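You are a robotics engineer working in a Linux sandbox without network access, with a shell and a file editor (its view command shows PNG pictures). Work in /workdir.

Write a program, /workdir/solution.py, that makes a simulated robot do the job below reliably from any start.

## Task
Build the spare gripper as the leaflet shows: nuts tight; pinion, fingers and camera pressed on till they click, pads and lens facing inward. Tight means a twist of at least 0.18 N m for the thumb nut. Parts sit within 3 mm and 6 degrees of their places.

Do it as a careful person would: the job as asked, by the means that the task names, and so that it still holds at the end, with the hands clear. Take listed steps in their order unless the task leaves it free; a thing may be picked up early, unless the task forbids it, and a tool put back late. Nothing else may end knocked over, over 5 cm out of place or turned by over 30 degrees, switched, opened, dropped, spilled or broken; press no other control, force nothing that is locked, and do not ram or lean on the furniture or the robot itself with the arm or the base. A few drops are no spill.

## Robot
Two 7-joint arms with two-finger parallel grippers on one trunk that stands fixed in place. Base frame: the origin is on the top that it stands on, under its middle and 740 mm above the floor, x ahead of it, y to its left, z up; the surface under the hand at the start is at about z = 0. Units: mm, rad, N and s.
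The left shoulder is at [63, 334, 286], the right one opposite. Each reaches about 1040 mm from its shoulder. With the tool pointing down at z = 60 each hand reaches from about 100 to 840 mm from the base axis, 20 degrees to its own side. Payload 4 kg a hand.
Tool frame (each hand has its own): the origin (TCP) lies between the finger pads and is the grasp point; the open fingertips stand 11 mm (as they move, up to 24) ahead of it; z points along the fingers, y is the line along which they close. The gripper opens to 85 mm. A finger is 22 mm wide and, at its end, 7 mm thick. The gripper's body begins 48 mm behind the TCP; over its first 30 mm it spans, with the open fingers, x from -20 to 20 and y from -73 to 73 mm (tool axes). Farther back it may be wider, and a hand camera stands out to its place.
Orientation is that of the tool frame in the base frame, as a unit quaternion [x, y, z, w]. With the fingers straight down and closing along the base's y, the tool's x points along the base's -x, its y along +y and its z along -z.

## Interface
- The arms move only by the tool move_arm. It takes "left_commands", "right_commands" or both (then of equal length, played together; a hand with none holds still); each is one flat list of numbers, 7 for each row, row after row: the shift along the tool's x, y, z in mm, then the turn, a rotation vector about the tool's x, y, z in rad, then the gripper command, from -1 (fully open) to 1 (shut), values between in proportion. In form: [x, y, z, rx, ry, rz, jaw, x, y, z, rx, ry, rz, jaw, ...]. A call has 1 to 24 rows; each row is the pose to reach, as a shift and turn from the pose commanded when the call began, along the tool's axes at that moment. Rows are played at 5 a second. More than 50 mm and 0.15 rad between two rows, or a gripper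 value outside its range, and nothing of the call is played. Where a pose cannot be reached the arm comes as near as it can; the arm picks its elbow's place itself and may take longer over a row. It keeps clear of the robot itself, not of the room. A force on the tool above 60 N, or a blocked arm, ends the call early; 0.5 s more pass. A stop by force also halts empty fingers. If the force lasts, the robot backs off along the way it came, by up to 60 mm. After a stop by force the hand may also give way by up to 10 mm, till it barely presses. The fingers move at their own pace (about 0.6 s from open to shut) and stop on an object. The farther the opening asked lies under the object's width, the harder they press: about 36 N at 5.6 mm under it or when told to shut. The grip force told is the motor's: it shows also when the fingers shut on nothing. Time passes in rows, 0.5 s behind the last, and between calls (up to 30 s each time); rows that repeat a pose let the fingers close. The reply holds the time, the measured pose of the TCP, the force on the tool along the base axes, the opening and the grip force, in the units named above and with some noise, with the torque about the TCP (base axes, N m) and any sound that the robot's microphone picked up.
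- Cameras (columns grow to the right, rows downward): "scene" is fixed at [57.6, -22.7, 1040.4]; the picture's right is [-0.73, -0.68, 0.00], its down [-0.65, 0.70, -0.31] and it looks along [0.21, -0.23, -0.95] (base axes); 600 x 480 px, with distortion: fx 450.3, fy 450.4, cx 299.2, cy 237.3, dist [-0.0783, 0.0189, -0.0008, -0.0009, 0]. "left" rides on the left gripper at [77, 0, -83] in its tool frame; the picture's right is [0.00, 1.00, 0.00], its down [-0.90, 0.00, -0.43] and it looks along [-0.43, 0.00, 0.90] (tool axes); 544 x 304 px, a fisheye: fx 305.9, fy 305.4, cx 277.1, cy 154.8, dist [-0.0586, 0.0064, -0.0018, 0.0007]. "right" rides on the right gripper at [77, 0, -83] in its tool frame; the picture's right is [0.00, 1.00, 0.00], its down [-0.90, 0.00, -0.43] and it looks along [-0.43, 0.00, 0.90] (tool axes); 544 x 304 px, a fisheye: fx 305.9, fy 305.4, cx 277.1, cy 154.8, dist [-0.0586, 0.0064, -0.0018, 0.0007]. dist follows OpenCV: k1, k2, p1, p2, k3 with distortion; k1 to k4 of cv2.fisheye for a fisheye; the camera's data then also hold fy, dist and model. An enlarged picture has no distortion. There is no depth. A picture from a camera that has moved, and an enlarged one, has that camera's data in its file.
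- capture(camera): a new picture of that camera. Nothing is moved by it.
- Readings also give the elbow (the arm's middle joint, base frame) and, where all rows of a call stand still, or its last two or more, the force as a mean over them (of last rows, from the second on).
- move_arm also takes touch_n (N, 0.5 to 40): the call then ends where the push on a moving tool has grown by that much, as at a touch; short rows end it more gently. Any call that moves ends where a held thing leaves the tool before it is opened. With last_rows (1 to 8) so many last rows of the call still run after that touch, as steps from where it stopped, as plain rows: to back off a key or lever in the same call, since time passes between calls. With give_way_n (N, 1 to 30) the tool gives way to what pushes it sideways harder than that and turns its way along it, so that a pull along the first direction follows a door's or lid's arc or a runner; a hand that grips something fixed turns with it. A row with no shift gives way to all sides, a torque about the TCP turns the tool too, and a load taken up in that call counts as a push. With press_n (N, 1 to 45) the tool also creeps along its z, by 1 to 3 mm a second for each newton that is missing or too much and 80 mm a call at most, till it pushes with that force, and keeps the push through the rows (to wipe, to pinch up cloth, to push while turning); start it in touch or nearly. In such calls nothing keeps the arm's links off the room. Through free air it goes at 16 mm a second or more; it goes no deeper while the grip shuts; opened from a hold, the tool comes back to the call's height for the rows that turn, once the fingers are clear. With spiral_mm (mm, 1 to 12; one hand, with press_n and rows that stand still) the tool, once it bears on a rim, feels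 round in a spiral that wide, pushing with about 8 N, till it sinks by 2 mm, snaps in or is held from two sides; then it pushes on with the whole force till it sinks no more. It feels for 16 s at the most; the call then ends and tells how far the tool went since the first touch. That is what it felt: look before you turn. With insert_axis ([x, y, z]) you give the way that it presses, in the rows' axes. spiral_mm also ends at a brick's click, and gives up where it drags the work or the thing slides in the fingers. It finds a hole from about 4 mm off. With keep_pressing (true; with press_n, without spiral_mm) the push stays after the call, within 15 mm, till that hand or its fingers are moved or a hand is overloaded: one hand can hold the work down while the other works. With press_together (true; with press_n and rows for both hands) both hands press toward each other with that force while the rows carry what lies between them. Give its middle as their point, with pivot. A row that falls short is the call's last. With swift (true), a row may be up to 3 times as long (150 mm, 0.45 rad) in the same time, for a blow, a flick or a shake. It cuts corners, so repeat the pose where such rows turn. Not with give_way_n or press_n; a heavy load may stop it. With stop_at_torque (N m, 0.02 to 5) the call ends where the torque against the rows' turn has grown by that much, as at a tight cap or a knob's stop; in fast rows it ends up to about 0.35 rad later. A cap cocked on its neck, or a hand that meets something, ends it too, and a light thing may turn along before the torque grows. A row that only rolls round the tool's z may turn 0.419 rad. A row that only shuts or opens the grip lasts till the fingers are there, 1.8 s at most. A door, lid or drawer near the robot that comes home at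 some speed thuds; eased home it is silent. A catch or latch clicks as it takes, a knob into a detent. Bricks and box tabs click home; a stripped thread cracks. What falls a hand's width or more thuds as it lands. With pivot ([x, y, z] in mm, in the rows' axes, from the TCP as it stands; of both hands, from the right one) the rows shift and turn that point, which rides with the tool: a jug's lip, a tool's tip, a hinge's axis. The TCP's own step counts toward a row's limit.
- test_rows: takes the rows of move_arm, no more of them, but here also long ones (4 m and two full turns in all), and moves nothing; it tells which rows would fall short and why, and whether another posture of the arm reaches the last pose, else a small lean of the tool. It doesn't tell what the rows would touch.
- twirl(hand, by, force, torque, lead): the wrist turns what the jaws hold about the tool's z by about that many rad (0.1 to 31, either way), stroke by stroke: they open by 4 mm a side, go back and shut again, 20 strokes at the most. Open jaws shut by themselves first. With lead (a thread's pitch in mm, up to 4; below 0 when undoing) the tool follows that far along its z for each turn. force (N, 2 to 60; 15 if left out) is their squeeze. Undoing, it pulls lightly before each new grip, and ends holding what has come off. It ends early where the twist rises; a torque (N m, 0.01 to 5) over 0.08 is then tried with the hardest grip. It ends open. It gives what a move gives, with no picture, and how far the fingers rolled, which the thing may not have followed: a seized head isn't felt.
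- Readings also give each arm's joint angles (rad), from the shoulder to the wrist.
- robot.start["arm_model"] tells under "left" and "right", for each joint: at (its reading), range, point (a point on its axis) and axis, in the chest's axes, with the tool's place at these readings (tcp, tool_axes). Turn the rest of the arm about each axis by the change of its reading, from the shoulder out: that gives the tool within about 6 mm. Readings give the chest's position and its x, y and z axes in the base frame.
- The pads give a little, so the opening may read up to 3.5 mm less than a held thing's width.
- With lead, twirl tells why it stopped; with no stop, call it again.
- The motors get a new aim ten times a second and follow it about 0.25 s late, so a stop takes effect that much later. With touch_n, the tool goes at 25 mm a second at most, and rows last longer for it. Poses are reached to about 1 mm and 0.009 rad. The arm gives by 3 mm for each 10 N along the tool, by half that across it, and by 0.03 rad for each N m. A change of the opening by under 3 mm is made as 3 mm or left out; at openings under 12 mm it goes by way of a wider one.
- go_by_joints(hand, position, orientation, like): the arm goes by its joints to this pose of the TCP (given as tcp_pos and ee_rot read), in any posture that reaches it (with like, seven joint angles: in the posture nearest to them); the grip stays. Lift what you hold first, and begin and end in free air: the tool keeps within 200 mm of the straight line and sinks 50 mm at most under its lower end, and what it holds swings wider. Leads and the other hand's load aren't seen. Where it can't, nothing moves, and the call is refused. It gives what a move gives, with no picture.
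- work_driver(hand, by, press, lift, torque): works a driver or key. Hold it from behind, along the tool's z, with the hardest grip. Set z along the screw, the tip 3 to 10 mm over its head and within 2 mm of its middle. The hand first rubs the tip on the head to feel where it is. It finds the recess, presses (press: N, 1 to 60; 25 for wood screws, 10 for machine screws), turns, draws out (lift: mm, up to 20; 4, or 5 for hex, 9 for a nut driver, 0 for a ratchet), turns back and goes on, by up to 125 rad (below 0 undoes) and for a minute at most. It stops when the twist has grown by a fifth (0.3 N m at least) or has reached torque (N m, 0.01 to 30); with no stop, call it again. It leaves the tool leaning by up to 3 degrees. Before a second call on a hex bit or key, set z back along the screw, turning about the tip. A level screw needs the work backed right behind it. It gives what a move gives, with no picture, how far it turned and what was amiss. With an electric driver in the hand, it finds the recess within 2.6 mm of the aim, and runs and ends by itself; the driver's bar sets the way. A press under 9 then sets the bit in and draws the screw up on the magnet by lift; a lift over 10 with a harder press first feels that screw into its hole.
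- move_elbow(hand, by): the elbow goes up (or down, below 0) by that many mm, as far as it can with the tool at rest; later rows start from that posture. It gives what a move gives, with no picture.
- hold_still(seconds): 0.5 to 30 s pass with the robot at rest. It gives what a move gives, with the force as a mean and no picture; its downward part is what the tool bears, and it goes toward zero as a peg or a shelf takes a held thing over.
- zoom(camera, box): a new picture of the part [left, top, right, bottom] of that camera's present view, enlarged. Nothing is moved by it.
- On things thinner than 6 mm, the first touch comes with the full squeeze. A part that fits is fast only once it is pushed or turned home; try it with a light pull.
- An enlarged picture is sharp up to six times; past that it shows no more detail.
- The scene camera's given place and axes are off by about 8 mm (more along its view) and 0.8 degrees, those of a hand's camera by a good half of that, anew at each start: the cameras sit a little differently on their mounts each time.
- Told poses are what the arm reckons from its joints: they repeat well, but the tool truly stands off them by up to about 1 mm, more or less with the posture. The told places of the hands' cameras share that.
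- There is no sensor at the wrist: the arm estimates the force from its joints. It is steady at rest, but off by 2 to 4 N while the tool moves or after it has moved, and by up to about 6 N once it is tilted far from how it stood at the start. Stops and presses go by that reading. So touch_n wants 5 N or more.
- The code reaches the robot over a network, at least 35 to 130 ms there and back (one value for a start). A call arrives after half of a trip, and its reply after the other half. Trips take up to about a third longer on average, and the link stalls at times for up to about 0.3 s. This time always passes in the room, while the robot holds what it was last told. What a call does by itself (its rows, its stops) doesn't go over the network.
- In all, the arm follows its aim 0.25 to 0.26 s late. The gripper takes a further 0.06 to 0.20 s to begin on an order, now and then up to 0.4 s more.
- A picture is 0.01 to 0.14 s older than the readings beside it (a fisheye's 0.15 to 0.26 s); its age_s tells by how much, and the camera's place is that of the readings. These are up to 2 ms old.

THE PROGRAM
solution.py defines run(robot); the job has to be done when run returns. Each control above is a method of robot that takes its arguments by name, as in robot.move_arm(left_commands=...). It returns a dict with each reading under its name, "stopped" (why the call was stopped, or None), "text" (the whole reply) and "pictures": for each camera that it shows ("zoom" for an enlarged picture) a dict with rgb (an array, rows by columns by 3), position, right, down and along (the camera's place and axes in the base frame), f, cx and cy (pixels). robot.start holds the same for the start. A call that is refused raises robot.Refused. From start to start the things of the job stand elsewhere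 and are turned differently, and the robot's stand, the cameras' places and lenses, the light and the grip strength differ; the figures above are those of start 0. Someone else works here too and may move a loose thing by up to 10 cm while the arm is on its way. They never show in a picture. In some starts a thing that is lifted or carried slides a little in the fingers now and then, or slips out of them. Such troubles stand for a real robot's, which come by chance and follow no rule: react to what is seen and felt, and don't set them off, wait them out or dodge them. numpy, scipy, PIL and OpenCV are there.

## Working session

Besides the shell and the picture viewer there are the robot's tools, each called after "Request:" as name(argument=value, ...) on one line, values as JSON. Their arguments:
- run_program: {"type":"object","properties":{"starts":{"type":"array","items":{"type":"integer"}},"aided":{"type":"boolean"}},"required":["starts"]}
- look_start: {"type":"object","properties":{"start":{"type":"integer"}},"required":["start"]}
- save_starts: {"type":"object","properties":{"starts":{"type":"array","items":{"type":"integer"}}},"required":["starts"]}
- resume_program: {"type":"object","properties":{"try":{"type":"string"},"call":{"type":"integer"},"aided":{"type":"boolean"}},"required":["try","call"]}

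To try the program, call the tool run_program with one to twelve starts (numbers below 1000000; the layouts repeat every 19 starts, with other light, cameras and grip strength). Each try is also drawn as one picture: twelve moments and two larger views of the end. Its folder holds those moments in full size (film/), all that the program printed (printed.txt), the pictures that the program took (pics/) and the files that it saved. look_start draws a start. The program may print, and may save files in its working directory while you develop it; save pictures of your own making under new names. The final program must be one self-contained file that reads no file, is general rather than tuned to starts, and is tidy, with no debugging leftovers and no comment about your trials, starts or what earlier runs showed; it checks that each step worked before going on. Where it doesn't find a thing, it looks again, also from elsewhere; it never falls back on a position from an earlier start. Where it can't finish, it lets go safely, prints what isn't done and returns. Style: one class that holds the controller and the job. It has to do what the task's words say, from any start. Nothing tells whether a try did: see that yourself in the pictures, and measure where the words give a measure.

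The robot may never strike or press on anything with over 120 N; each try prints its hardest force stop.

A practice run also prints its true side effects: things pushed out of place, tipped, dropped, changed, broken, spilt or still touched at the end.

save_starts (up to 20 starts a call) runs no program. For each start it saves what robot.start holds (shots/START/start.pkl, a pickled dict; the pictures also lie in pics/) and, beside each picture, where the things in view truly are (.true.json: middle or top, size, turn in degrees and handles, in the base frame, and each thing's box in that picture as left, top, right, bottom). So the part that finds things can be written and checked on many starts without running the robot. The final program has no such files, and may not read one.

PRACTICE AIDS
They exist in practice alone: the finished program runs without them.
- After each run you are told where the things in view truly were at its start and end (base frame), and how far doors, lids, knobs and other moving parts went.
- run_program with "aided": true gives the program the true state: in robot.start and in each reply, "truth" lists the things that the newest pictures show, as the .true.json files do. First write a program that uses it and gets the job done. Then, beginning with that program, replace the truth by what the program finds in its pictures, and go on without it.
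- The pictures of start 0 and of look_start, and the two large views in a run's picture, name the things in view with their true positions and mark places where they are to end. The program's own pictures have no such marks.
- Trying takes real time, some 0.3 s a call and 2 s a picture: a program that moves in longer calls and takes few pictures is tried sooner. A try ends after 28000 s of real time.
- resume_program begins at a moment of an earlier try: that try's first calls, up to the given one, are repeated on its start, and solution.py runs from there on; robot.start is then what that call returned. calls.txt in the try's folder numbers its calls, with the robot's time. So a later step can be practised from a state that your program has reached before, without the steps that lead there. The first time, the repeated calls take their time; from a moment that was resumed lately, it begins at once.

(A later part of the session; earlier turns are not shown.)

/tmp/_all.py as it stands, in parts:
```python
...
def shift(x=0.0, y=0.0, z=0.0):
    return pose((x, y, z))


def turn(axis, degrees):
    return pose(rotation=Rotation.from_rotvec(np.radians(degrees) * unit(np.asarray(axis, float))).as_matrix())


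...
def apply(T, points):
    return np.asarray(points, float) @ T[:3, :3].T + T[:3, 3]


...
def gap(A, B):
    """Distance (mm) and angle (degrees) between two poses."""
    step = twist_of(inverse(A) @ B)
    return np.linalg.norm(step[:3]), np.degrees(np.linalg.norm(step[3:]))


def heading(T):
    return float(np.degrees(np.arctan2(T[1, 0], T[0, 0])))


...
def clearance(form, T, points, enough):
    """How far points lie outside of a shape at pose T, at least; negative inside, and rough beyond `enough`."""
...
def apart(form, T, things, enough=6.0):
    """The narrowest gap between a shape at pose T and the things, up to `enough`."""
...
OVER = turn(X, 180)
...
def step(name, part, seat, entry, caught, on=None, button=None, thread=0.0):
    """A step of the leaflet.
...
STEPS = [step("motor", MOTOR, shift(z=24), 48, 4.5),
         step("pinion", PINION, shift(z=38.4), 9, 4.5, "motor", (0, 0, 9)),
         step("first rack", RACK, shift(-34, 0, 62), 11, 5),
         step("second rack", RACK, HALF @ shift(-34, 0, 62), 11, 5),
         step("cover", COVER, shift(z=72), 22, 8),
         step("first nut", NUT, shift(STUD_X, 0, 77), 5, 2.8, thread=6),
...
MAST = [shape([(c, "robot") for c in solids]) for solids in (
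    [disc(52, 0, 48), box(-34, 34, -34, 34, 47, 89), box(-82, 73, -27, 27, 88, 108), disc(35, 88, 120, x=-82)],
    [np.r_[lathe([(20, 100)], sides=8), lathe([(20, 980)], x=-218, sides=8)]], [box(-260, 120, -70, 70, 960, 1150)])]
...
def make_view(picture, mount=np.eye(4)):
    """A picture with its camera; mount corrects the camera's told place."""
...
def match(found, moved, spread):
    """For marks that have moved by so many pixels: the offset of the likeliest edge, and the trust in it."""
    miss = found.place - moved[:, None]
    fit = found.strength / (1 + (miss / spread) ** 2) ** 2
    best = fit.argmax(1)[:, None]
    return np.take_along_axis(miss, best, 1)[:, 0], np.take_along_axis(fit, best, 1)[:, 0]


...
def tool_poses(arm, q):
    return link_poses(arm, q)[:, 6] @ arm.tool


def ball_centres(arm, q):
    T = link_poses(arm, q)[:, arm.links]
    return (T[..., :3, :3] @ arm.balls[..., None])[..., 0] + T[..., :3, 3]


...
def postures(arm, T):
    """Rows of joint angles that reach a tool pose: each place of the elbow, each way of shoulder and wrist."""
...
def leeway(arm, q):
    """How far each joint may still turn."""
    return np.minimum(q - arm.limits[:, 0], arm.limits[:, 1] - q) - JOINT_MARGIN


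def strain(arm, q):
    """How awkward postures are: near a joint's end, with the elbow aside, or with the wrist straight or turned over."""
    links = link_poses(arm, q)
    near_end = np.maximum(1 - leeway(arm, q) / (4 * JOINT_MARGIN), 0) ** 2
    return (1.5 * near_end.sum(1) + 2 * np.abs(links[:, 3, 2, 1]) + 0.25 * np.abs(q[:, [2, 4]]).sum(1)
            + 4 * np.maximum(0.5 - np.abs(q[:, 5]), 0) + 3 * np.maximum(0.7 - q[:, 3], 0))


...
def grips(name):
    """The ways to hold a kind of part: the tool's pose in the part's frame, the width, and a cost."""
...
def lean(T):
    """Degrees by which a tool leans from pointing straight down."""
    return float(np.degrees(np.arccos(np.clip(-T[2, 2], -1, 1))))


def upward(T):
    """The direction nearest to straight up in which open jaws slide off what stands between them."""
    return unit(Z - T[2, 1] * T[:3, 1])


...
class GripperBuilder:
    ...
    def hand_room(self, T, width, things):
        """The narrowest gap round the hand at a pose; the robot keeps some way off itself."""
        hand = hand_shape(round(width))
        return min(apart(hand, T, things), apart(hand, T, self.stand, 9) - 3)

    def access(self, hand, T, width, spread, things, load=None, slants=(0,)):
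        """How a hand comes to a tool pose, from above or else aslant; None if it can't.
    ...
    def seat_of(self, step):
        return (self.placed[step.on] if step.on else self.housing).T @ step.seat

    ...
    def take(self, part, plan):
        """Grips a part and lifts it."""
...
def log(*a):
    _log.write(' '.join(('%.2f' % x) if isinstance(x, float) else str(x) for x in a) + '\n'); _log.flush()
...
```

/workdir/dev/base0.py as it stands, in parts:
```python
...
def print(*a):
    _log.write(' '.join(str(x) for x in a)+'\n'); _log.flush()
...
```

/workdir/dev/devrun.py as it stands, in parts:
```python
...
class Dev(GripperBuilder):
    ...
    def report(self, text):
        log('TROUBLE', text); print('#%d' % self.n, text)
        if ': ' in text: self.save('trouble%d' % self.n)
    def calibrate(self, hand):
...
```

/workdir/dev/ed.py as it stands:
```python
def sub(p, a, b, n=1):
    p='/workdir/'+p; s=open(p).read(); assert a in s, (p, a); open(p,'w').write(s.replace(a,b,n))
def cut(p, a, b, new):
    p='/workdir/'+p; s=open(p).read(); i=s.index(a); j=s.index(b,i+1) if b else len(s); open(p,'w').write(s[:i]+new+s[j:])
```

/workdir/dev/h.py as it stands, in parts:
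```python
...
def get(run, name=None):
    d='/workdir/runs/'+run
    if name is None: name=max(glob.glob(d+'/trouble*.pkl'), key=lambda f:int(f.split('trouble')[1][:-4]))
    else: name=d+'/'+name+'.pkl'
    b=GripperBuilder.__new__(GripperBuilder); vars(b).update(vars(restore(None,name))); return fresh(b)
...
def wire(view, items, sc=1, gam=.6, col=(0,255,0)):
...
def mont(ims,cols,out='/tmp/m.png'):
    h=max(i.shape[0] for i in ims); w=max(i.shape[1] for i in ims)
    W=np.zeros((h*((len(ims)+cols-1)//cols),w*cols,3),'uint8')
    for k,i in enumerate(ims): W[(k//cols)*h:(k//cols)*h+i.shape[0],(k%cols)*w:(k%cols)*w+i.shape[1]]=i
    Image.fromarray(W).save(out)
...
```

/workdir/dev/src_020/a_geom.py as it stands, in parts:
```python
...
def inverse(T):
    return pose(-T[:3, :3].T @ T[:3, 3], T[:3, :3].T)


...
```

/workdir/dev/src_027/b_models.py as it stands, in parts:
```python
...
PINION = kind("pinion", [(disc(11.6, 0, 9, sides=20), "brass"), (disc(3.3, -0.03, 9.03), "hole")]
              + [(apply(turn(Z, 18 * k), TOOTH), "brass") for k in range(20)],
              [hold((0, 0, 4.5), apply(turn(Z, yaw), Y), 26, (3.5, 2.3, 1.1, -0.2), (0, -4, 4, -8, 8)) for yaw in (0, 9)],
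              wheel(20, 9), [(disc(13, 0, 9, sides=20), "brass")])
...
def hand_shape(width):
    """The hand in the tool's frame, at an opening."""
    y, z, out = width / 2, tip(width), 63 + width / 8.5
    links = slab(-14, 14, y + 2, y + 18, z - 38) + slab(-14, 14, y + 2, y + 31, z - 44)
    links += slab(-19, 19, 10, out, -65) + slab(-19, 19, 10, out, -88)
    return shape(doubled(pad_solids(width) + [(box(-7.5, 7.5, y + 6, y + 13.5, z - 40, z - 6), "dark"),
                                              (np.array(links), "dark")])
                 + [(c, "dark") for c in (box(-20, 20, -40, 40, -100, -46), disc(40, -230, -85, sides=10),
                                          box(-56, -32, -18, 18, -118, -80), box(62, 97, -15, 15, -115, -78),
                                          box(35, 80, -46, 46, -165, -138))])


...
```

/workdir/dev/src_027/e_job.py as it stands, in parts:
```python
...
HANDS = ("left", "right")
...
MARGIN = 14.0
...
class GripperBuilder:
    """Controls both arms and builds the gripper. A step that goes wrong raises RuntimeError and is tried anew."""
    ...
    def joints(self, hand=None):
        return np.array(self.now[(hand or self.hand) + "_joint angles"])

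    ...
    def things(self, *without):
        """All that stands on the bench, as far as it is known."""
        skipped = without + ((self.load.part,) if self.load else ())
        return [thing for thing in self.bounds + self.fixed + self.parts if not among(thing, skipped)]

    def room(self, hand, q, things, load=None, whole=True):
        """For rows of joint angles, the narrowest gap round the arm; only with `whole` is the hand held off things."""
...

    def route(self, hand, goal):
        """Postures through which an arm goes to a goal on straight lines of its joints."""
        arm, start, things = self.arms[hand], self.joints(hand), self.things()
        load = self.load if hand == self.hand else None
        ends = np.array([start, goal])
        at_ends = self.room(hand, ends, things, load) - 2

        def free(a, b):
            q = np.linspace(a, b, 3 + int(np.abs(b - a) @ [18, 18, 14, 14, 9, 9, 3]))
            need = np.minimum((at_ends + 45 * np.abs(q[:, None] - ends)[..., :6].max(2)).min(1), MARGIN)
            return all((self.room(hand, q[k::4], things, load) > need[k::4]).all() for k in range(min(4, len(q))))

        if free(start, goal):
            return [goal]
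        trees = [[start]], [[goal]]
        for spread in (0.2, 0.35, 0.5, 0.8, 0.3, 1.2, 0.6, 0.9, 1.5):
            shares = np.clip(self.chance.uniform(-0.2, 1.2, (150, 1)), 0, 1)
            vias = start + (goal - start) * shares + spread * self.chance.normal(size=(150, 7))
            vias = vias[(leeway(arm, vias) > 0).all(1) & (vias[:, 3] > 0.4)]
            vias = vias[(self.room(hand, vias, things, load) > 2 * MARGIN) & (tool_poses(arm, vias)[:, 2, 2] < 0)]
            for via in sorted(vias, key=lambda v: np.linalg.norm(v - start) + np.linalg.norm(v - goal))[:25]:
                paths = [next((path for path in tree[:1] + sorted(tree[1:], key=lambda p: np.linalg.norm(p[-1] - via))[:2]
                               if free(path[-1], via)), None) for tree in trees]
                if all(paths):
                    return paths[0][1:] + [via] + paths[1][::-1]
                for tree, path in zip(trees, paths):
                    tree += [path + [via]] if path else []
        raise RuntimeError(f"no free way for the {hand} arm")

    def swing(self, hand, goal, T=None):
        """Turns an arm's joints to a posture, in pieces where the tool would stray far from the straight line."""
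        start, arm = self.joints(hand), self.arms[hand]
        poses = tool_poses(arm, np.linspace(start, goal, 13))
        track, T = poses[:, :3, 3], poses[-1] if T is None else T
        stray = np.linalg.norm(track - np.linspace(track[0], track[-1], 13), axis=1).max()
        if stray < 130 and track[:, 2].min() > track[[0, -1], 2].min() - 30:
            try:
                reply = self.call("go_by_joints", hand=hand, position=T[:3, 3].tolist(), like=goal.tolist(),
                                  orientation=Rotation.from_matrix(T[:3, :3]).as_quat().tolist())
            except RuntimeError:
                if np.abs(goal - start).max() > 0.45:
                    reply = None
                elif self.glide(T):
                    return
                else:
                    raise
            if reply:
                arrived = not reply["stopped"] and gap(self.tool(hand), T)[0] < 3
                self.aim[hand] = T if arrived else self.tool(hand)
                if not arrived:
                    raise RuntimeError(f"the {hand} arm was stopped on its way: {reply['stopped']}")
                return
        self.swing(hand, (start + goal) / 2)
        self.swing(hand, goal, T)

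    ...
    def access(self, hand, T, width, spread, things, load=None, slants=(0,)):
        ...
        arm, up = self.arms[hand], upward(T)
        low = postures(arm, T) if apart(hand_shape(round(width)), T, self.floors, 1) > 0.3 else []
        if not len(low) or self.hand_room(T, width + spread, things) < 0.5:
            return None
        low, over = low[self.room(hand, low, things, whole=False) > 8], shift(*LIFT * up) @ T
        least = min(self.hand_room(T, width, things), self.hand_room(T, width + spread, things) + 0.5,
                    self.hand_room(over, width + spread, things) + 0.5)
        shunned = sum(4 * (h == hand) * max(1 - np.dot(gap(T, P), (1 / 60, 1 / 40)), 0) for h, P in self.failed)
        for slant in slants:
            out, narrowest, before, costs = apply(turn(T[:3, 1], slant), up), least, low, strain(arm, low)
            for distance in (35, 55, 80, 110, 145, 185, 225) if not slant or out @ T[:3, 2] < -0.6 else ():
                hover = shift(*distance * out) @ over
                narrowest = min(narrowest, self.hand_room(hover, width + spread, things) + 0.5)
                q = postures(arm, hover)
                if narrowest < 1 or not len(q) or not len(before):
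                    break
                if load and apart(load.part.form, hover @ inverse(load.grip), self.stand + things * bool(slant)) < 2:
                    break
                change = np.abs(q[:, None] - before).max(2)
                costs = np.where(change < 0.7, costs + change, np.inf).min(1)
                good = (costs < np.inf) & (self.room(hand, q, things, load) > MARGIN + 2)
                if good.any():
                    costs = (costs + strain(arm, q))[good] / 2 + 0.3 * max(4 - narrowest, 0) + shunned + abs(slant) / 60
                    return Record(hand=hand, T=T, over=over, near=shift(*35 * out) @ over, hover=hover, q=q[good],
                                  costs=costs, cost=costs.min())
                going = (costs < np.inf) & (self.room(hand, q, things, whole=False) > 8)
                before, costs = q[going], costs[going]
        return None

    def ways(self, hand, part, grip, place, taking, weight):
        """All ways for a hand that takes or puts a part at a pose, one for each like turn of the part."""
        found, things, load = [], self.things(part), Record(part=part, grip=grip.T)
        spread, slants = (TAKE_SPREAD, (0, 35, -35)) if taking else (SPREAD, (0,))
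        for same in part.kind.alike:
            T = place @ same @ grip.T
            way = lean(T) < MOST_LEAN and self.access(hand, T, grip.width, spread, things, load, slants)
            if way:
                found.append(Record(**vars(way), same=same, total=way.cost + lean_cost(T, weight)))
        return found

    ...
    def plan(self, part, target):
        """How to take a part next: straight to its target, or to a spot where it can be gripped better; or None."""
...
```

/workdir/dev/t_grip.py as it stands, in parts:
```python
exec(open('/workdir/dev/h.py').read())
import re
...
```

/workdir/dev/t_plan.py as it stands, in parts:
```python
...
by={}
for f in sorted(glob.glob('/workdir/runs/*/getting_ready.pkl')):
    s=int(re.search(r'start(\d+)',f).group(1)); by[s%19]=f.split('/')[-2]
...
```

View /tmp/m.png

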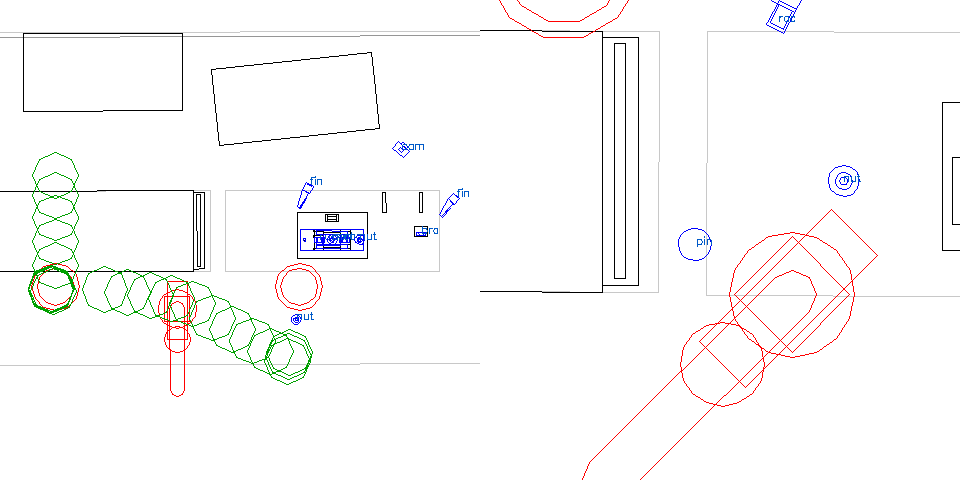

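```bash
cd /workdir && cat > /tmp/e.py <<'EOF'
exec(open('/workdir/dev/ed.py').read())
cut('src/e_job.py','''        def free(a, b):''','''    def swing(self''','''        def advance(a, b):
            q = np.linspace(a, b, 3 + int(np.abs(b - a) @ [18, 18, 14, 14, 9, 9, 3]))
            need = np.minimum((at_ends + 45 * np.abs(q[:, None] - ends)[..., :6].max(2)).min(1), MARGIN)
            for k in range(0, len(q), 20):
                blocked = np.flatnonzero(self.room(hand, q[k:k + 20], things, load) <= need[k:k + 20])
                if len(blocked):
                    return q[int(0.7 * (k + blocked[0]))]
            return b

        def shortened(path):
            onward = next(k for k in range(len(path) - 1, 0, -1) if k == 1 or advance(path[0], path[k]) is path[k])
            return [path[onward]] + (shortened(path[onward:]) if onward < len(path) - 1 else [])

        if advance(start, goal) is goal:
            return [goal]
        trees = [[start]], [[goal]]
        for spread in (0.2, 0.35, 0.5) + (0.8, 0.4, 1.2) * 8:
            shares = np.clip(self.chance.uniform(-0.2, 1.2, (150, 1)), 0, 1)
            vias = start + (goal - start) * shares + spread * self.chance.normal(size=(150, 7))
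            vias = vias[(leeway(arm, vias) > 0).all(1) & (vias[:, 3] > 0.4)]
            tools = tool_poses(arm, vias)
            vias = vias[(self.room(hand, vias, things, load) > 2 * MARGIN) & (tools[:, 2, 2] < 0) & (tools[:, 2, 3] < 620)]
            for via in sorted(vias, key=lambda v: np.linalg.norm(v - start) + np.linalg.norm(v - goal))[:20]:
                for tree in trees:
                    path = min(tree, key=lambda path: np.abs(path[-1] - via) @ [3, 3, 2, 2, 1, 1, 0.4] + 0.3 * len(path))
                    tree.append(path + [advance(path[-1], via)])
                there, back = (tree[-1] for tree in trees)
                if advance(there[-1], back[-1]) is back[-1]:
                    return shortened(there + back[::-1])
        raise RuntimeError(f"no free way for the {hand} arm")

''')
EOF
cp src/e_job.py /tmp/e_job_old.py; python /tmp/e.py; cat > dev/t_route.py <<'EOF'
exec(open('/workdir/dev/h.py').read())
old={}; src=open('/tmp/e_job_old.py').read(); i=src.index('    def route('); j=src.index('    def swing(')
import textwrap; exec(textwrap.dedent(src[i:j]),globals(),old)
def trial(b,hand,goal,f):
    t=time.process_time()
    try: r=f(b,hand,goal); P=np.array([b.joints(hand)]+r); L=np.abs(np.diff(P,axis=0)).max(1).sum(); return len(r),round(L,1),round(time.process_time()-t,1)
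    except RuntimeError: return None
for t in (405,413,426,428,438):
    b=get('027_start60','trouble%d'%t); print(t,[trial(b,'left',b.goal_q,GripperBuilder.route) for _ in range(6)])
rng=np.random.default_rng(0)
for run in ('027_start60','027_start59','027_start69'):
    b=get(run,'getting_ready'); A=[];B=[]
    for hand in HANDS:
        Q=[]
        while len(Q)<16:
            T=b.site@shift(rng.uniform(-330,380),rng.uniform(-230,200),rng.uniform(100,200))@turn(Z,rng.uniform(0,360))@turn(Y,rng.uniform(0,45))@turn(Z,rng.uniform(0,360))@OVER
            q=postures(b.arms[hand],T)
            if len(q): q=q[b.room(hand,q,b.things())>18]
            if len(q): Q.append(q[strain(b.arms[hand],q).argmin()])
        for a,g in zip(Q,Q[1:]):
            b.now[hand+'_joint angles']=a; A.append(trial(b,hand,g,GripperBuilder.route)); B.append(trial(b,hand,g,old['route']))
    for R in (A,B): print(run,'fails',R.count(None),np.mean([r for r in R if r],0),np.max([r for r in R if r],0))
EOF
time python dev/t_route.py
```

```text
405 [(4, np.float64(2.1), 1.2), (4, np.float64(3.3), 1.3), (3, np.float64(2.0), 0.4), (3, np.float64(2.9), 0.6), (3, np.float64(3.0), 1.4), (3, np.float64(3.2), 1.3)]
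413 [(4, np.float64(5.9), 0.8), (3, np.float64(4.3), 1.1), (3, np.float64(4.1), 0.5), (3, np.float64(4.6), 1.1), (4, np.float64(6.8), 0.5), (4, np.float64(6.5), 1.0)]
426 [(5, np.float64(4.5), 2.0), (4, np.float64(3.3), 2.5), None, None, (3, np.float64(4.3), 1.5), (4, np.float64(6.8), 1.4)]
428 [(3, np.float64(3.9), 0.9), (2, np.float64(4.6), 1.0), (5, np.float64(8.5), 0.9), (3, np.float64(4.2), 0.6), (5, np.float64(9.6), 1.6), (2, np.float64(4.1), 0.8)]
438 [(3, np.float64(3.9), 1.4), (4, np.float64(4.4), 1.1), (4, np.float64(6.5), 1.4), (3, np.float64(3.8), 1.0), (3, np.float64(3.9), 0.5), (3, np.float64(7.4), 1.4)]
027_start60 fails 0 [1.33 2.32 0.07] [5.  5.6 1.3]
027_start60 fails 0 [1.33 2.34 0.06] [5.  6.  1.1]
027_start59 fails 0 [1.27 2.01 0.01] [4.  4.5 0.1]
027_start59 fails 0 [1.2  2.01 0.  ] [2.  4.5 0.1]
027_start69 fails 0 [1.2  1.94 0.01] [2.  5.1 0.2]
027_start69 fails 0 [1.3  1.95 0.01] [3.  5.1 0.3]
real	0m46.298s
user	0m45.933s
sys	0m0.313s
```

```bash
cd /workdir && sed -i 's/(0.8, 0.4, 1.2) \* 8/(0.8, 0.4, 1.2) * 25/' src/e_job.py && cat > /tmp/t.py <<'EOF'
exec(open('/workdir/dev/h.py').read())
b=get('027_start61','trouble442'); arm=b.arms['right']
Q=np.array([[1.162, -0.401, -0.503, 0.803, -0.195, 1.59, -1.086],[1.285, -0.326, -0.616, 0.798, 0.062, 1.572, -1.235],[1.162, -0.172, -0.792, 0.951, 0.432, 1.406, -1.465]])
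print(b.room('right',Q,b.things()), tool_poses(arm,Q)[:,:3,3])
C=ball_centres(arm,Q)
for t in b.stand[:3]:
    r=clearance(t.form,t.T,C,400)-arm.radii; print(r.min(1), r.argmin(1), C[np.arange(3),r.argmin(1)].round())
print(b.lenses.keys())
EOF
python /tmp/t.py; grep "#442" runs/027_start61/log.txt | cut -c150-600; python -c "
import json; d=json.load(open('/workdir/runs/027_start61/pics/000_scene.json')); print(d['position'])"; grep -h "robot's body\|meet" runs/027_*/log.txt | wc -l
```

```text
[45.33 25.93 44.13] [[-117.83  -84.82  803.66]
 [-108.72  -61.47  798.86]
 [ -23.98   64.16  755.99]]
[403.17 399.27 388.14] [0 0 0] [[  48. -388.  424.]
 [  58. -379.  428.]
 [  61. -358.  433.]]
[45.33 25.93 44.13] [27 26 15] [[-133.  -73.  817.]
 [-136.  -50.  834.]
 [ -79.  -25.  783.]]
[69.19 60.47 49.62] [16 16 23] [[ -41. -137.  890.]
 [ -34. -117.  885.]
 [ -13.  -45.  877.]]
dict_keys(['left', 'right'])
 as far as the arm can: row 7 (row 7: the arm would meet the robot's body; short by 4.0 mm and 0.017 rad)
[-12.7, -132.0, 988.9]
1
```

```bash
cd /workdir && cat > /tmp/t.py <<'EOF'
exec(open('/workdir/dev/h.py').read())
ims=[]
for d in sorted(glob.glob('/workdir/runs/027_*')):
    j=json.load(open(d+'/pics/000_scene.json')); print(d[-2:],j['position'],np.round(j['along'],2))
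    if d[-2:] in ('57','61','60','69'):
        j['rgb']=np.array(Image.open(d+'/pics/000_scene.png').convert('RGB')); v=make_view(j)
        ims.append(cv2.resize(wire(v,[(f,np.eye(4)) for f in MAST[:2]]),None,fx=.75,fy=.75,interpolation=cv2.INTER_AREA))
mont(ims,2)
EOF
python /tmp/t.py
```

```text
57 [23.5, -140.1, 1070.3] [ 0.16 -0.05 -0.99]
58 [67.5, -119.5, 1052.0] [ 0.15  0.1  -0.98]
59 [12.5, -71.0, 1049.2] [ 0.25 -0.07 -0.97]
60 [-314.9, 20.9, 848.1] [ 0.54 -0.35 -0.77]
61 [-12.7, -132.0, 988.9] [ 0.35  0.09 -0.93]
63 [-126.8, -141.3, 1038.6] [ 0.36 -0.08 -0.93]
66 [42.8, -84.6, 1003.0] [ 0.27  0.06 -0.96]
68 [-443.6, -952.2, 730.7] [ 0.67  0.5  -0.55]
69 [311.9, -526.5, 1425.9] [-0.    0.26 -0.97]
70 [-19.3, -13.9, 981.9] [ 0.31 -0.19 -0.93]
72 [-75.8, -94.9, 1005.8] [ 0.35 -0.02 -0.94]
73 [57.5, -33.2, 1106.0] [ 0.2  -0.08 -0.98]
```

View /tmp/m.png

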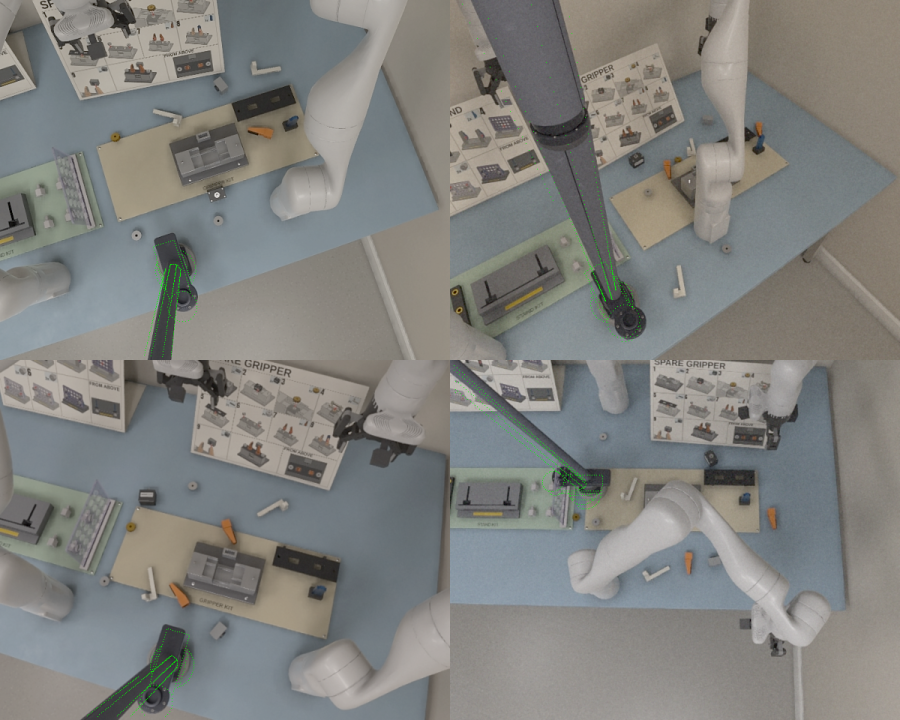

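```bash
cd /workdir && sed -i 's/box(62, 97, -15, 15, -115, -78)/box(30, 97, -15, 15, -140, -78)/' src/b_models.py && cat > /tmp/t.py <<'EOF'
exec(open('/workdir/dev/h.py').read())
b=get('027_start66','noplan103')
p=[p for p in b.parts if p.kind is PINION][0]; things=b.things(p); out=[]
Hi=inverse(b.site)
for g in grips('pinion'):
    for same in PINION.alike:
        T=p.T@same@g.T
        if lean(T)>62: continue
        fl=apart(hand_shape(26),T,b.floors,3)
        if fl<0: continue
        r=[apart(hand_shape(32),T,things,10),apart(hand_shape(32),T,b.stand,14)]
        if min(r)>1: out.append((min(r[0],r[1]-3),fl,*r,lean(T),heading(Hi@T),g.cost,*[len(postures(b.arms[h],T)) for h in HANDS],b.hand_room(T,38,things),(Hi@T)[0,2],(Hi@T)[1,2]))
out=np.array(sorted(out,reverse=True)); print(len(out)); print(out[:14]); print(out[np.argsort(out[:,6])][:10])
EOF
time python /tmp/t.py
```

```text
63
[[   7.9     2.23    7.98   10.9    55.17 -133.44    2.61    0.     28.      6.     -0.23   -0.79]
 [   7.15    1.49    7.69   10.15   55.17 -133.44    1.61    0.     28.      5.5    -0.23   -0.79]
 [   6.47    0.8     7.42    9.47   55.17 -133.44    1.3     0.     28.      4.81   -0.23   -0.79]
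 [   5.82    0.12    7.15    8.82   55.17 -133.44    0.84    0.     28.      4.17   -0.23   -0.79]
 [   2.19    2.5     2.19    9.96   48.01   50.54    2.47    0.     30.      1.58   -0.17   -0.72]
 [   2.19    2.5     2.19    9.96   48.01 -129.46    2.47    0.     30.      1.58   -0.17   -0.72]
 [   1.97    1.63    1.97    9.3    48.01   50.54    1.92    0.     30.      1.36   -0.17   -0.72]
 [   1.97    1.63    1.97    9.3    48.01 -129.46    1.92    0.     30.      1.36   -0.17   -0.72]
 [   1.77    0.83    1.77    8.69   48.01   50.54    1.42    0.     30.      1.15   -0.17   -0.72]
 [   1.77    0.83    1.77    8.69   48.01 -129.46    1.42    0.     30.      1.15   -0.17   -0.72]
 [   1.7     2.4    10.      4.7    60.26 -144.77    2.5    27.     26.     -0.74   -0.4    -0.77]
 [   1.57    0.03    1.57    8.08   48.01   50.54    0.89    0.     30.      0.95   -0.17   -0.72]
 [   1.57    0.03    1.57    8.08   48.01 -129.46    0.89    0.     30.      0.95   -0.17   -0.72]
 [   1.26    1.61    2.2     4.26   31.75   48.28    1.93    0.     32.      1.12   -0.13   -0.51]]
[[   0.1     0.57   10.      3.1    60.26 -144.77    0.51   27.     26.     -2.22   -0.4    -0.77]
 [  -0.45    0.44   10.      2.55   53.01 -140.13    0.55    0.     28.     -2.65   -0.34   -0.72]
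 [  -0.97    0.37   10.      2.03   45.82 -136.69    0.59    0.     32.     -2.69   -0.27   -0.66]
 [  -0.97    0.37   10.      2.03   45.82   43.31    0.59    0.     32.     -2.69   -0.27   -0.66]
 [  -1.94    0.65    2.01    1.06    9.94   36.55    0.74    0.     31.     -3.01    0.05   -0.17]
 [   0.6     1.16   10.      3.6    60.26 -144.77    0.76   27.     26.     -1.72   -0.4    -0.77]
 [  -0.78    0.35    6.38    2.22   38.71 -133.98    0.82    0.     30.     -2.63   -0.2    -0.59]
 [  -0.78    0.35    6.38    2.22   38.71   46.02    0.82    0.     30.     -2.63   -0.2    -0.59]
 [   5.82    0.12    7.15    8.82   55.17 -133.44    0.84    0.     28.      4.17   -0.23   -0.79]
 [  -1.38    0.6     4.02    1.62   22.82   42.12    0.85    0.     30.     -1.49   -0.11   -0.37]]
real	0m15.651s
user	0m15.233s
sys	0m0.097s
```

```bash
cd /workdir && cat > /tmp/t.py <<'EOF'
exec(open('/workdir/dev/h.py').read())
b=get('027_start66','noplan103')
p=[p for p in b.parts if p.kind is PINION][0]; things=b.things(p); out=[]
Hi=inverse(b.site); arm=b.arms['right']
for g in grips('pinion'):
    for same in PINION.alike:
        T=p.T@same@g.T
        if lean(T)>62 or apart(hand_shape(26),T,b.floors,3)<.3 or b.hand_room(T,38,things)<.5: continue
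        w=b.access('right',T,26,12,things,Record(part=p,grip=g.T),(0,35,-35))
        low=postures(arm,T); up=upward(T); over=shift(*20*up)@T
        print('%.0f'%lean(T),'gc %.1f'%g.cost,'rel lean %.0f'%min(lean(g.T),180-lean(g.T)),'way',w and round(w.cost,1),'arm',b.room('right',low,things,whole=False).max().round(),'over %.1f'%b.hand_room(over,38,things),[[round(b.hand_room(shift(*d*apply(turn(T[:3,1],s),up))@over,38,things)) for d in (35,80,145)] for s in (0,35,-35)], [round((apply(turn(T[:3,1],s),up))@T[:3,2],2) for s in (0,35,-35)])
EOF
time python /tmp/t.py | sed 's/np.float64//g'
```

```text
32 gc 1.9 rel lean 38 way None arm 47.0 over -1.9 [[-4, -5, 6], [-4, -17, 6], [5, 6, 6]] [(-0.87), (-0.43), (-1.0)]
55 gc 1.3 rel lean 60 way None arm 59.0 over 2.6 [[-4, -9, 6], [5, 6, 6], [-4, -10, 5]] [(-0.59), (-0.95), (-0.02)]
48 gc 1.4 rel lean 53 way None arm 43.0 over -3.0 [[-4, -11, 6], [-4, -17, 6], [0, 3, 6]] [(-0.69), (-0.15), (-0.98)]
48 gc 1.4 rel lean 53 way None arm 43.0 over -3.0 [[-4, -11, 6], [0, 3, 6], [-4, -17, 6]] [(-0.69), (-0.98), (-0.15)]
55 gc 1.6 rel lean 60 way None arm 59.0 over 2.9 [[-4, -9, 6], [6, 6, 6], [-4, -10, 5]] [(-0.59), (-0.95), (-0.02)]
48 gc 1.9 rel lean 53 way None arm 43.0 over -2.8 [[-4, -11, 6], [-4, -17, 6], [0, 3, 6]] [(-0.69), (-0.15), (-0.98)]
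48 gc 1.9 rel lean 53 way None arm 43.0 over -2.8 [[-4, -11, 6], [0, 3, 6], [-4, -17, 6]] [(-0.69), (-0.98), (-0.15)]
55 gc 2.6 rel lean 60 way None arm 59.0 over 3.2 [[-4, -8, 6], [6, 6, 6], [-4, -11, 5]] [(-0.59), (-0.95), (-0.02)]
48 gc 2.5 rel lean 53 way None arm 43.0 over -2.6 [[-4, -11, 6], [-4, -18, 6], [0, 4, 6]] [(-0.69), (-0.15), (-0.98)]
48 gc 2.5 rel lean 53 way None arm 43.0 over -2.6 [[-4, -11, 6], [0, 4, 6], [-4, -18, 6]] [(-0.69), (-0.98), (-0.15)]
23 gc 3.2 rel lean 30 way None arm 63.0 over -1.7 [[-4, -2, 6], [-5, -17, 6], [6, 6, 6]] [(-0.94), (-0.57), (-0.97)]
real	0m14.033s
user	0m14.022s
sys	0m0.064s
```

```bash
cd /workdir && cat > /tmp/t.py <<'EOF'
exec(open('/workdir/dev/h.py').read())
b=get('027_start66','noplan103')
p=[p for p in b.parts if p.kind is PINION][0]; things=b.things(p); out=[]
Hi=inverse(b.site); arm=b.arms['right']
for g in grips('pinion'):
    if abs(g.cost-1.61)>.02: continue
    for same in PINION.alike:
        T=p.T@same@g.T
        if abs(lean(T)-55.2)>1 or apart(hand_shape(26),T,b.floors,3)<.3 or b.hand_room(T,38,things)<.5: continue
        load=Record(part=p,grip=g.T); up=upward(T); over=shift(*20*up)@T; out=apply(turn(T[:3,1],35),up); print(Hi@T)
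        for d in (35,55,80,110,145,185,225):
            hv=shift(*d*out)@over; q=postures(arm,hv)
            print(d,(Hi@hv)[:3,3],round(b.hand_room(hv,38,things),1),len(q),apart(p.form,hv@inverse(g.T),b.stand+things), len(q) and b.room('right',q,things,load).max(), len(q) and b.room('right',q,things,whole=False).max())
            if len(q):
                C=ball_centres(arm,q[:1]); print('   ',[(getattr(getattr(t,'kind',None),'name',i),round(float((clearance(t.form,t.T,C,110)-arm.radii).min()))) for i,t in enumerate(things+b.stand) if (clearance(t.form,t.T,C,110)-arm.radii).min()<20])
EOF
time python /tmp/t.py | sed 's/np.float64//g'
```

```text
[[  -0.42   -0.88   -0.23 -299.35]
 [  -0.45    0.42   -0.79  -29.33]
 [   0.79   -0.23   -0.57   26.95]
 [   0.      0.      0.      1.  ]]
35 [-300.9    -6.35   74.29] 5.5 28 6.0 -3.1562377679063616 57.285025163153506
    [(5, -3), (20, 18)]
55 [-299.38    5.64   90.23] 6.0 27 6.0 -1.6473447627481619 58.78864923136396
    [(5, -2)]
80 [-297.48   20.62  110.15] 6.0 22 6.0 0.2354664328362901 60.66816630319272
    [(5, 0), (24, 19)]
110 [-295.2    38.6   134.06] 6.0 22 6.0 2.4984938144735906 64.36371883007234
    [(5, 2), (23, 18), (24, 18)]
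145 [-292.54   59.58  161.95] 6.0 18 6.0 8.087798993776278 62.11897471750406
    [(5, 8), (23, 11), (24, 18)]
185 [-289.5    83.55  193.82] 6.0 14 6.0 7.39083302965652 72.02347358124757
    [(23, 7), (24, 19)]
225 [-286.47  107.52  225.7 ] 5.3 0 6.0 0 0
real	0m0.997s
user	0m1.159s
sys	0m0.036s
```

```bash
cd /workdir && cat > /tmp/e.py <<'EOF'
exec(open('/workdir/dev/ed.py').read())
f='src/e_job.py'
sub(f,'''        for slant in slants:
            out, narrowest''','''        cramped = None
        for slant in slants:
            out, narrowest''')
cut(f,'''                good = (costs < np.inf) & (self.room''','''    def ways(self''','''                room = np.where(costs < np.inf, self.room(hand, q, things, load), -np.inf)
                good = room > (MARGIN + 2 if room.max() > MARGIN + 2 else 5)
                if good.any():
                    total = (costs + strain(arm, q))[good] / 2 + 0.3 * max(4 - narrowest, 0) + shunned + abs(slant) / 60
                    total += np.maximum(MARGIN + 2 - room[good], 0) / 4
                    way = Record(hand=hand, T=T, over=over, near=shift(*35 * out) @ over, hover=hover, q=q[good],
                                 costs=total, cost=total.min())
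                    if room.max() > MARGIN + 2:
                        return way
                    cramped = cramped if cramped and cramped.cost < way.cost else way
                going = (costs < np.inf) & (self.room(hand, q, things, whole=False) > 8)
                before, costs = q[going], costs[going]
        return cramped

''')
EOF
python /tmp/e.py; cat > /tmp/t.py <<'EOF'
exec(open('/workdir/dev/h.py').read())
for run,nm in (('027_start66','noplan103'),('027_start66','noplan191'),('025_start47','trouble123')):
    b=get(run,nm); b.failed=[]
    p=[p for p in b.parts if p.kind is PINION][0]; t=time.process_time()
    P=b.plan(p,b.seat_of(STEPS[1])); print(P and (P.cost,lean(P.take.T),lean(P.put.T),gap(P.take.hover,P.take.T)[0],apply(inverse(b.site),P.target[:3,3])),time.process_time()-t)
    if P: print(len(b.route('right',P.take.q[P.take.costs.argmin()])))
EOF
time python /tmp/t.py | sed 's/np.float64//g'; cat dev/t_plan.py
```

```text
((10.47787219075153), 55.165827891990354, 59.99999999999999, (161.79024030168247), array([-160.06,  100.61,    5.64])) 29.269121157
4
((10.472443273226181), 55.149677508529415, 59.99999999999999, (161.79024030168242), array([-200.05,   60.61,    5.62])) 29.277470084
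4
((7.9092654154465665), 23.07837556983766, 30.02087169418211, (97.06331202738126), array([ 0.25,  0.96, 62.23])) 24.657561639
1
exec(open('/workdir/dev/h.py').read())
import re
by={}
for f in sorted(glob.glob('/workdir/runs/*/getting_ready.pkl')):
    s=int(re.search(r'start(\d+)',f).group(1)); by[s%19]=f.split('/')[-2]
def sim(k, only=None):
    b=get(by[k],'getting_ready'); b.failed=[]; b.shunned=[]; out=[]; tot=time.process_time()
    for st in STEPS:
        loose=b.loose(st.kind)
        if not loose: out.append(st.name+': MISSING'); 
        part=loose[0] if loose else Record(kind=st.kind, form=st.kind.form)
        if loose and (not only or st.kind.name in only):
            txt='%s t%.0f:'%(st.name.replace('first ','1').replace('second ','2')[:5], angle(part.T[:3,2],Z))
            for n in range(5):
                t=time.process_time()
                p=b.plan(part, shift(z=st.thread)@b.seat_of(st))
                if not p: txt+=' NONE(%.0fs)'%(time.process_time()-t); break
                h=gap(p.take.T,p.take.hover)[0]; dt=time.process_time()-t
                txt+=' %.0f/%.0f'%(lean(p.take.T),lean(p.put.T))+' c%.0f'%p.cost+(' g%.1f'%p.grip.cost if p.grip.cost>.9 else '')+(' h%.0f'%h if h>101 else '')+(' slant' if angle(p.take.hover[:3,3]-p.take.over[:3,3],upward(p.take.T))>5 else '')+(' (%.0fs)'%dt if dt>4 else '')
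                if gap(p.target,b.seat_of(st))[0]<15: break
                part.T=p.target; part.regrips+=1; txt+=' ->t%.0f'%angle(part.T[:3,2],Z)
            out.append(txt)
        part.T=b.seat_of(st); b.placed[st.name]=part
        if not loose: b.parts.append(part)
    print(k,'%.0fs'%(time.process_time()-tot),' | '.join(out),flush=True)
if __name__=='__main__':
    only=[a for a in sys.argv[1:] if not a.isdigit()]
    for k in [int(a) for a in sys.argv[1:] if a.isdigit()] or sorted(by): sim(k,only)
real	1m24.894s
user	1m24.935s
sys	0m0.126s
```

```bash
cd /workdir && ls runs/027_start57/pics | grep -c true; ls runs/027_start57/pics | grep true | head -3; grep "CHECK.*\(rack\|finger\)" runs/027_*/log.txt | sed 's/runs.027_start//; s/.log.txt:CHECK [0-9]*//; s/share.*TRUE/T/; s/  */ /g' | cut -c1-90 | paste - - | column -t -s$'\t'; grep "^fit.* rack.*change \[.* 0\.  *-*0\.  *-*0\. " runs/027_*/log.txt | sed 's/runs.027_start//; s/.log.txt:fit [0-9]* rack//; s/  */ /g' | cut -c1-50 | paste - - - | column -t -s$'\t'
```

```text
0bash: column: command not found
bash: column: command not found
```

```bash
cd /workdir && python - <<'EOF'
import glob,re,numpy as np
for f in sorted(glob.glob('runs/027_*/log.txt')):
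    o=[]; step=''
    for l in open(f):
        if l.startswith('====='): step=' '.join(l.split()[1:-1])
        a=[np.array(x.split(),float) for x in re.findall(r'\[([-0-9. ]*)\]',l)] if l.startswith(('CHECK','fit','left')) else None
        if l.startswith('CHECK') and ('rack' in l or 'finger' in l) and a: o.append('C%s%s %.1f,%.1f,%.1f'%(step[0],step.split()[1][0],*a[0]))
        if l.startswith('fit') and 'rack' in l and 'finger' in step: o.append('b %s/%s %.1f,%.1f'%(l.split()[4],l.split()[6],*a[0][:2]))
        if 'spiral_mm' in l and 'finger' in step: o.append('SPIRAL')
    print(f[14:16],' | '.join(o))
EOF
echo; python - <<'EOF'
import glob,re,collections
c=collections.Counter()
for f in sorted(glob.glob('/workdir/runs/027_*/log.txt')):
    for l in open(f):
        if l.startswith('====='): step=l.split()[-2]
        if "'spiral_mm'" in l: c[step]+=1
print(c)
EOF
```

```text
Counter({'finger': 5, 'camera': 1})Traceback (most recent call last):
  File "<stdin>", line 7, in <module>
IndexError: list index out of range
```

```bash
cd /workdir && cat > dev/s_fing.py <<'EOF'
import glob,re,sys,numpy as np
for f in sorted(glob.glob('/workdir/runs/%s_*/log.txt'%sys.argv[1])):
    o=[]; step=''
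    for l in open(f):
        if l.startswith('====='): step=' '.join(l.split()[1:-1])
        a=[np.array(x.split(),float) for x in re.findall(r'\[([-0-9. e]*)\]',l)] if l.startswith(('CHECK','fit','left')) else None
        if l.startswith('CHECK') and step.endswith(('rack','finger')) and a: o.append('C%s%s %.1f,%.1f,%.1f'%(step[0],step.split()[1][0],*a[0]))
        if l.startswith('fit') and l.split()[2]=='rack' and 'finger' in step: o.append('b %s/%s %.1f,%.1f'%(l.split()[4],l.split()[6],*a[0][:2]))
        if 'spiral_mm' in l and 'finger' in step: o.append('SPIRAL')
    print(f.split('start')[1][:-8],' | '.join(o))
EOF
python dev/s_fing.py 027
```

```text
57 Cfr -0.1,0.6,1.5 | Csr 0.2,0.0,1.2 | b 0.74/79 -0.5,-1.1 | Cff 0.1,0.9,1.4 | b 0.00/0 -0.0,-0.0 | SPIRAL | Csf 3.0,-0.2,1.2 | Csf 3.0,0.1,1.7 | b 0.54/89 0.8,1.0 | SPIRAL | Csf 1.4,-0.2,1.8
58 Cfr -0.3,0.5,0.8 | Csr 0.3,0.1,0.9 | b 0.86/65 -0.1,-1.1 | Cff -0.1,0.3,0.7 | b 0.61/89 1.4,-0.4 | Csf -1.2,-0.4,0.3
59 Cfr -0.0,0.0,1.3 | Csr -0.5,0.0,1.5 | b 0.72/79 -0.8,-0.8 | Cff -0.3,1.3,1.9 | b 0.70/79 -1.1,-0.2 | Csf 0.4,-0.2,0.9
60 Cfr -0.5,0.3,1.9 | Csr 0.2,-0.6,1.5 | b 0.78/79 -0.9,-1.1 | Cff -0.2,0.7,0.9 | b 0.44/79 -0.8,-0.3 | Csf -0.2,0.1,1.0
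61 Cfr -0.0,0.1,0.9 | Csr -0.2,-0.2,1.3 | b 0.79/89 0.6,0.1 | Cff -1.2,-0.7,1.9 | b 0.59/89 0.8,-0.7 | Csf 0.2,1.2,1.5
63 Cfr 0.0,1.2,1.5 | Csr -1.0,-0.2,2.2 | b 0.56/73 0.0,-0.0 | Cff -0.4,-0.3,1.0 | b 0.82/79 -0.7,0.3 | Csf 0.4,-0.6,2.2
66 
68 Cfr 0.1,0.5,1.6 | Csr 0.5,-0.6,1.1 | b 0.88/76 -0.2,-1.2 | SPIRAL | b 0.85/76 -0.7,-0.8 | SPIRAL | b 0.85/76 -0.5,-0.3 | SPIRAL | b 0.68/89 -0.5,0.7 | Cff 0.5,0.8,1.9 | b 0.45/67 -0.3,0.4 | Csf 0.8,0.1,1.0
69 Cfr 0.1,0.2,1.0 | Csr 0.8,-0.1,1.5 | b 0.89/75 0.0,-0.5 | Cff -0.5,-0.0,1.7 | b 0.76/89 1.2,0.6 | Csf -1.0,-0.9,1.4
70 Cfr 0.1,0.2,0.8 | Csr -0.8,-0.3,1.1 | b 0.81/76 0.5,-1.2 | Cff -0.0,1.1,1.5 | b 0.74/92 -0.9,-0.2 | Csf 0.8,-0.4,0.8
72 Cfr -0.3,1.0,1.1 | Csr -0.3,-0.4,1.6 | b 0.74/89 0.8,0.0 | Cff -1.3,-0.2,2.9 | b 0.69/63 1.3,0.6 | Csf 0.2,-1.0,1.6
73 Cfr 0.3,0.4,2.0 | Csr 0.5,0.0,1.9 | b 0.77/79 -0.9,-1.0 | Cff 0.0,0.2,0.9 | b 0.84/89 0.8,0.7 | Csf -1.1,-0.9,1.3
```

```bash
cd /workdir && python - <<'EOF'
import glob,re,numpy as np
n=0
for f in sorted(glob.glob('runs/02[0-7]_*/log.txt')):
    L=open(f).read().split('\n'); step=''; t0=0; n+=1
    for i,l in enumerate(L):
        if l.startswith('====='): step=' '.join(l.split()[1:-1])
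        if l.startswith('  #') and "'touch_n': 18" in l: t0=float(l.split()[1])
        if l.startswith('  #') and 'left the tool' in l:
            prev=[x for x in L[:i] if x.startswith('  #')][-1]; P=lambda s:re.search(r'\[[^\]]*\]',s)[0]
            nxt=[x for x in L[i:] if x.startswith('LOCATED')][:1]
            print(f[5:-8],step,l.split()[2],'t+%.1f'%(float(l.split()[1])-t0),P(prev),'->',P(l),'|',nxt and nxt[0][8:60])
print(n)
EOF
python - <<'EOF'
import glob,re,numpy as np
R={}
for f in sorted(glob.glob('/workdir/runs/02[57]_*/log.txt')):
    for l in open(f):
        m=re.match(r'CHECK \d+ (?:first |second )?(\w+) \[([^\]]*)\]',l)
        if m: R.setdefault(m[1],[]).append(np.array(m[2].split(),float))
for k,r in R.items(): r=np.array(r); print(k,len(r),r.mean(0).round(1),r.std(0).round(1),np.abs(r).max(0))
EOF
```

```text
020_start4 second finger go_by t+5.4 [342.62 196.76 132.12] -> [161.27 149.95 162.98] | finger [171.68 153.48  34.37] tilt 0 TRUE [ 0.7 -0.1
022_start12 second finger go_by t+4.2 [-159.55  175.91  133.64] -> [-54.79 111.31 161.89] | finger [-118.65  104.67   14.29] tilt 106 TRUE [0.1 
022_start12 bracket go_by t+11.3 [160.55 -40.14 124.49] -> [ -41.1  -149.27  137.36] | bracket [ -16.11 -180.6     4.24] tilt 90 TRUE [ 0.4
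022_start12 bracket move_ t+1.7 [ -16.28 -194.63   40.26] -> [ -16.1  -194.73   99.96] | bracket [ -14.29 -173.93    4.61] tilt 90 TRUE [ 0.6
022_start12 bracket move_ t+0.0 [-179.36  -54.06   33.82] -> [-179.56  -53.76   45.62] | bracket [-179.21  -40.51    9.61] tilt 90 TRUE [0.8 
022_start7 pinion move_ t+0.0 [ 36.27 194.81  30.53] -> [ 35.77 194.6   42.23] | pinion [ 32.08 184.12   5.69] tilt 0 TRUE [ 0.5  0.1
022_start8 pinion move_ t+0.0 [-292.05  -58.16   36.31] -> [-291.85  -56.54   47.11] | pinion [-292.95  -62.49   10.36] tilt 25 TRUE [-0.8 
025_start17 motor go_by t+3.6 [-49.41 201.38 114.61] -> [-46.48 188.3  117.91] | motor [-49.98 201.44  23.82] tilt 0 TRUE [-0.2 -0.5 
025_start17 first nut go_by t+9.0 [-269.94  107.13  209.63] -> [-208.64  129.51  236.25] | nut [-163.1    80.38   14.26] tilt 0 TRUE [ 0.2  0.2
025_start43 bracket move_ t+1.4 [239.18  18.87  94.12] -> [239.58  19.11 129.12] | bracket [251.83  19.78  54.1 ] tilt 24 TRUE [ 0.4 -0
025_start49 first rack go_by t+13.6 [-327.38   50.69  241.93] -> [-95.25  66.23 183.24] | rack [-298.16   84.44   21.43] tilt 16 TRUE [ 0.1 -0
027_start63 second finger go_by t+7.2 [205.88 -50.03 151.65] -> [189.57 -16.57 148.36] | finger [ 237.27 -121.02    7.64] tilt 105 TRUE [ 0. 
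027_start68 first finger go_by t+64.8 [ 51.75 -13.34 167.95] -> [ 290.4  -230.67  106.89] | finger [ 30.86 133.91  16.46] tilt 98 TRUE [ 0.2 -0.
38
motor 20 [0.  0.3 1.1] [0.3 0.5 0.5] [0.74 1.06 2.23]
pinion 17 [0.2 0.4 1.2] [0.5 0.4 0.4] [1.31 1.04 1.94]
rack 33 [-0.2  0.2  1.4] [0.5 0.4 0.4] [0.98 1.2  2.24]
cover 16 [0.2 0.2 0.1] [0.4 0.4 0.3] [0.85 0.82 0.79]
nut 32 [0.1 0.2 1. ] [0.3 0.2 0.5] [0.83 0.61 2.18]
finger 34 [ 0.2 -0.1  1.4] [1.  0.7 0.5] [3.01 1.38 2.88]
bracket 16 [-0.   0.1 -0.1] [0.3 0.4 0.5] [0.54 0.66 0.97]
camera 16 [-0.1 -0.2 -0.1] [0.4 0.5 0.4] [0.83 1.52 1.01]
```

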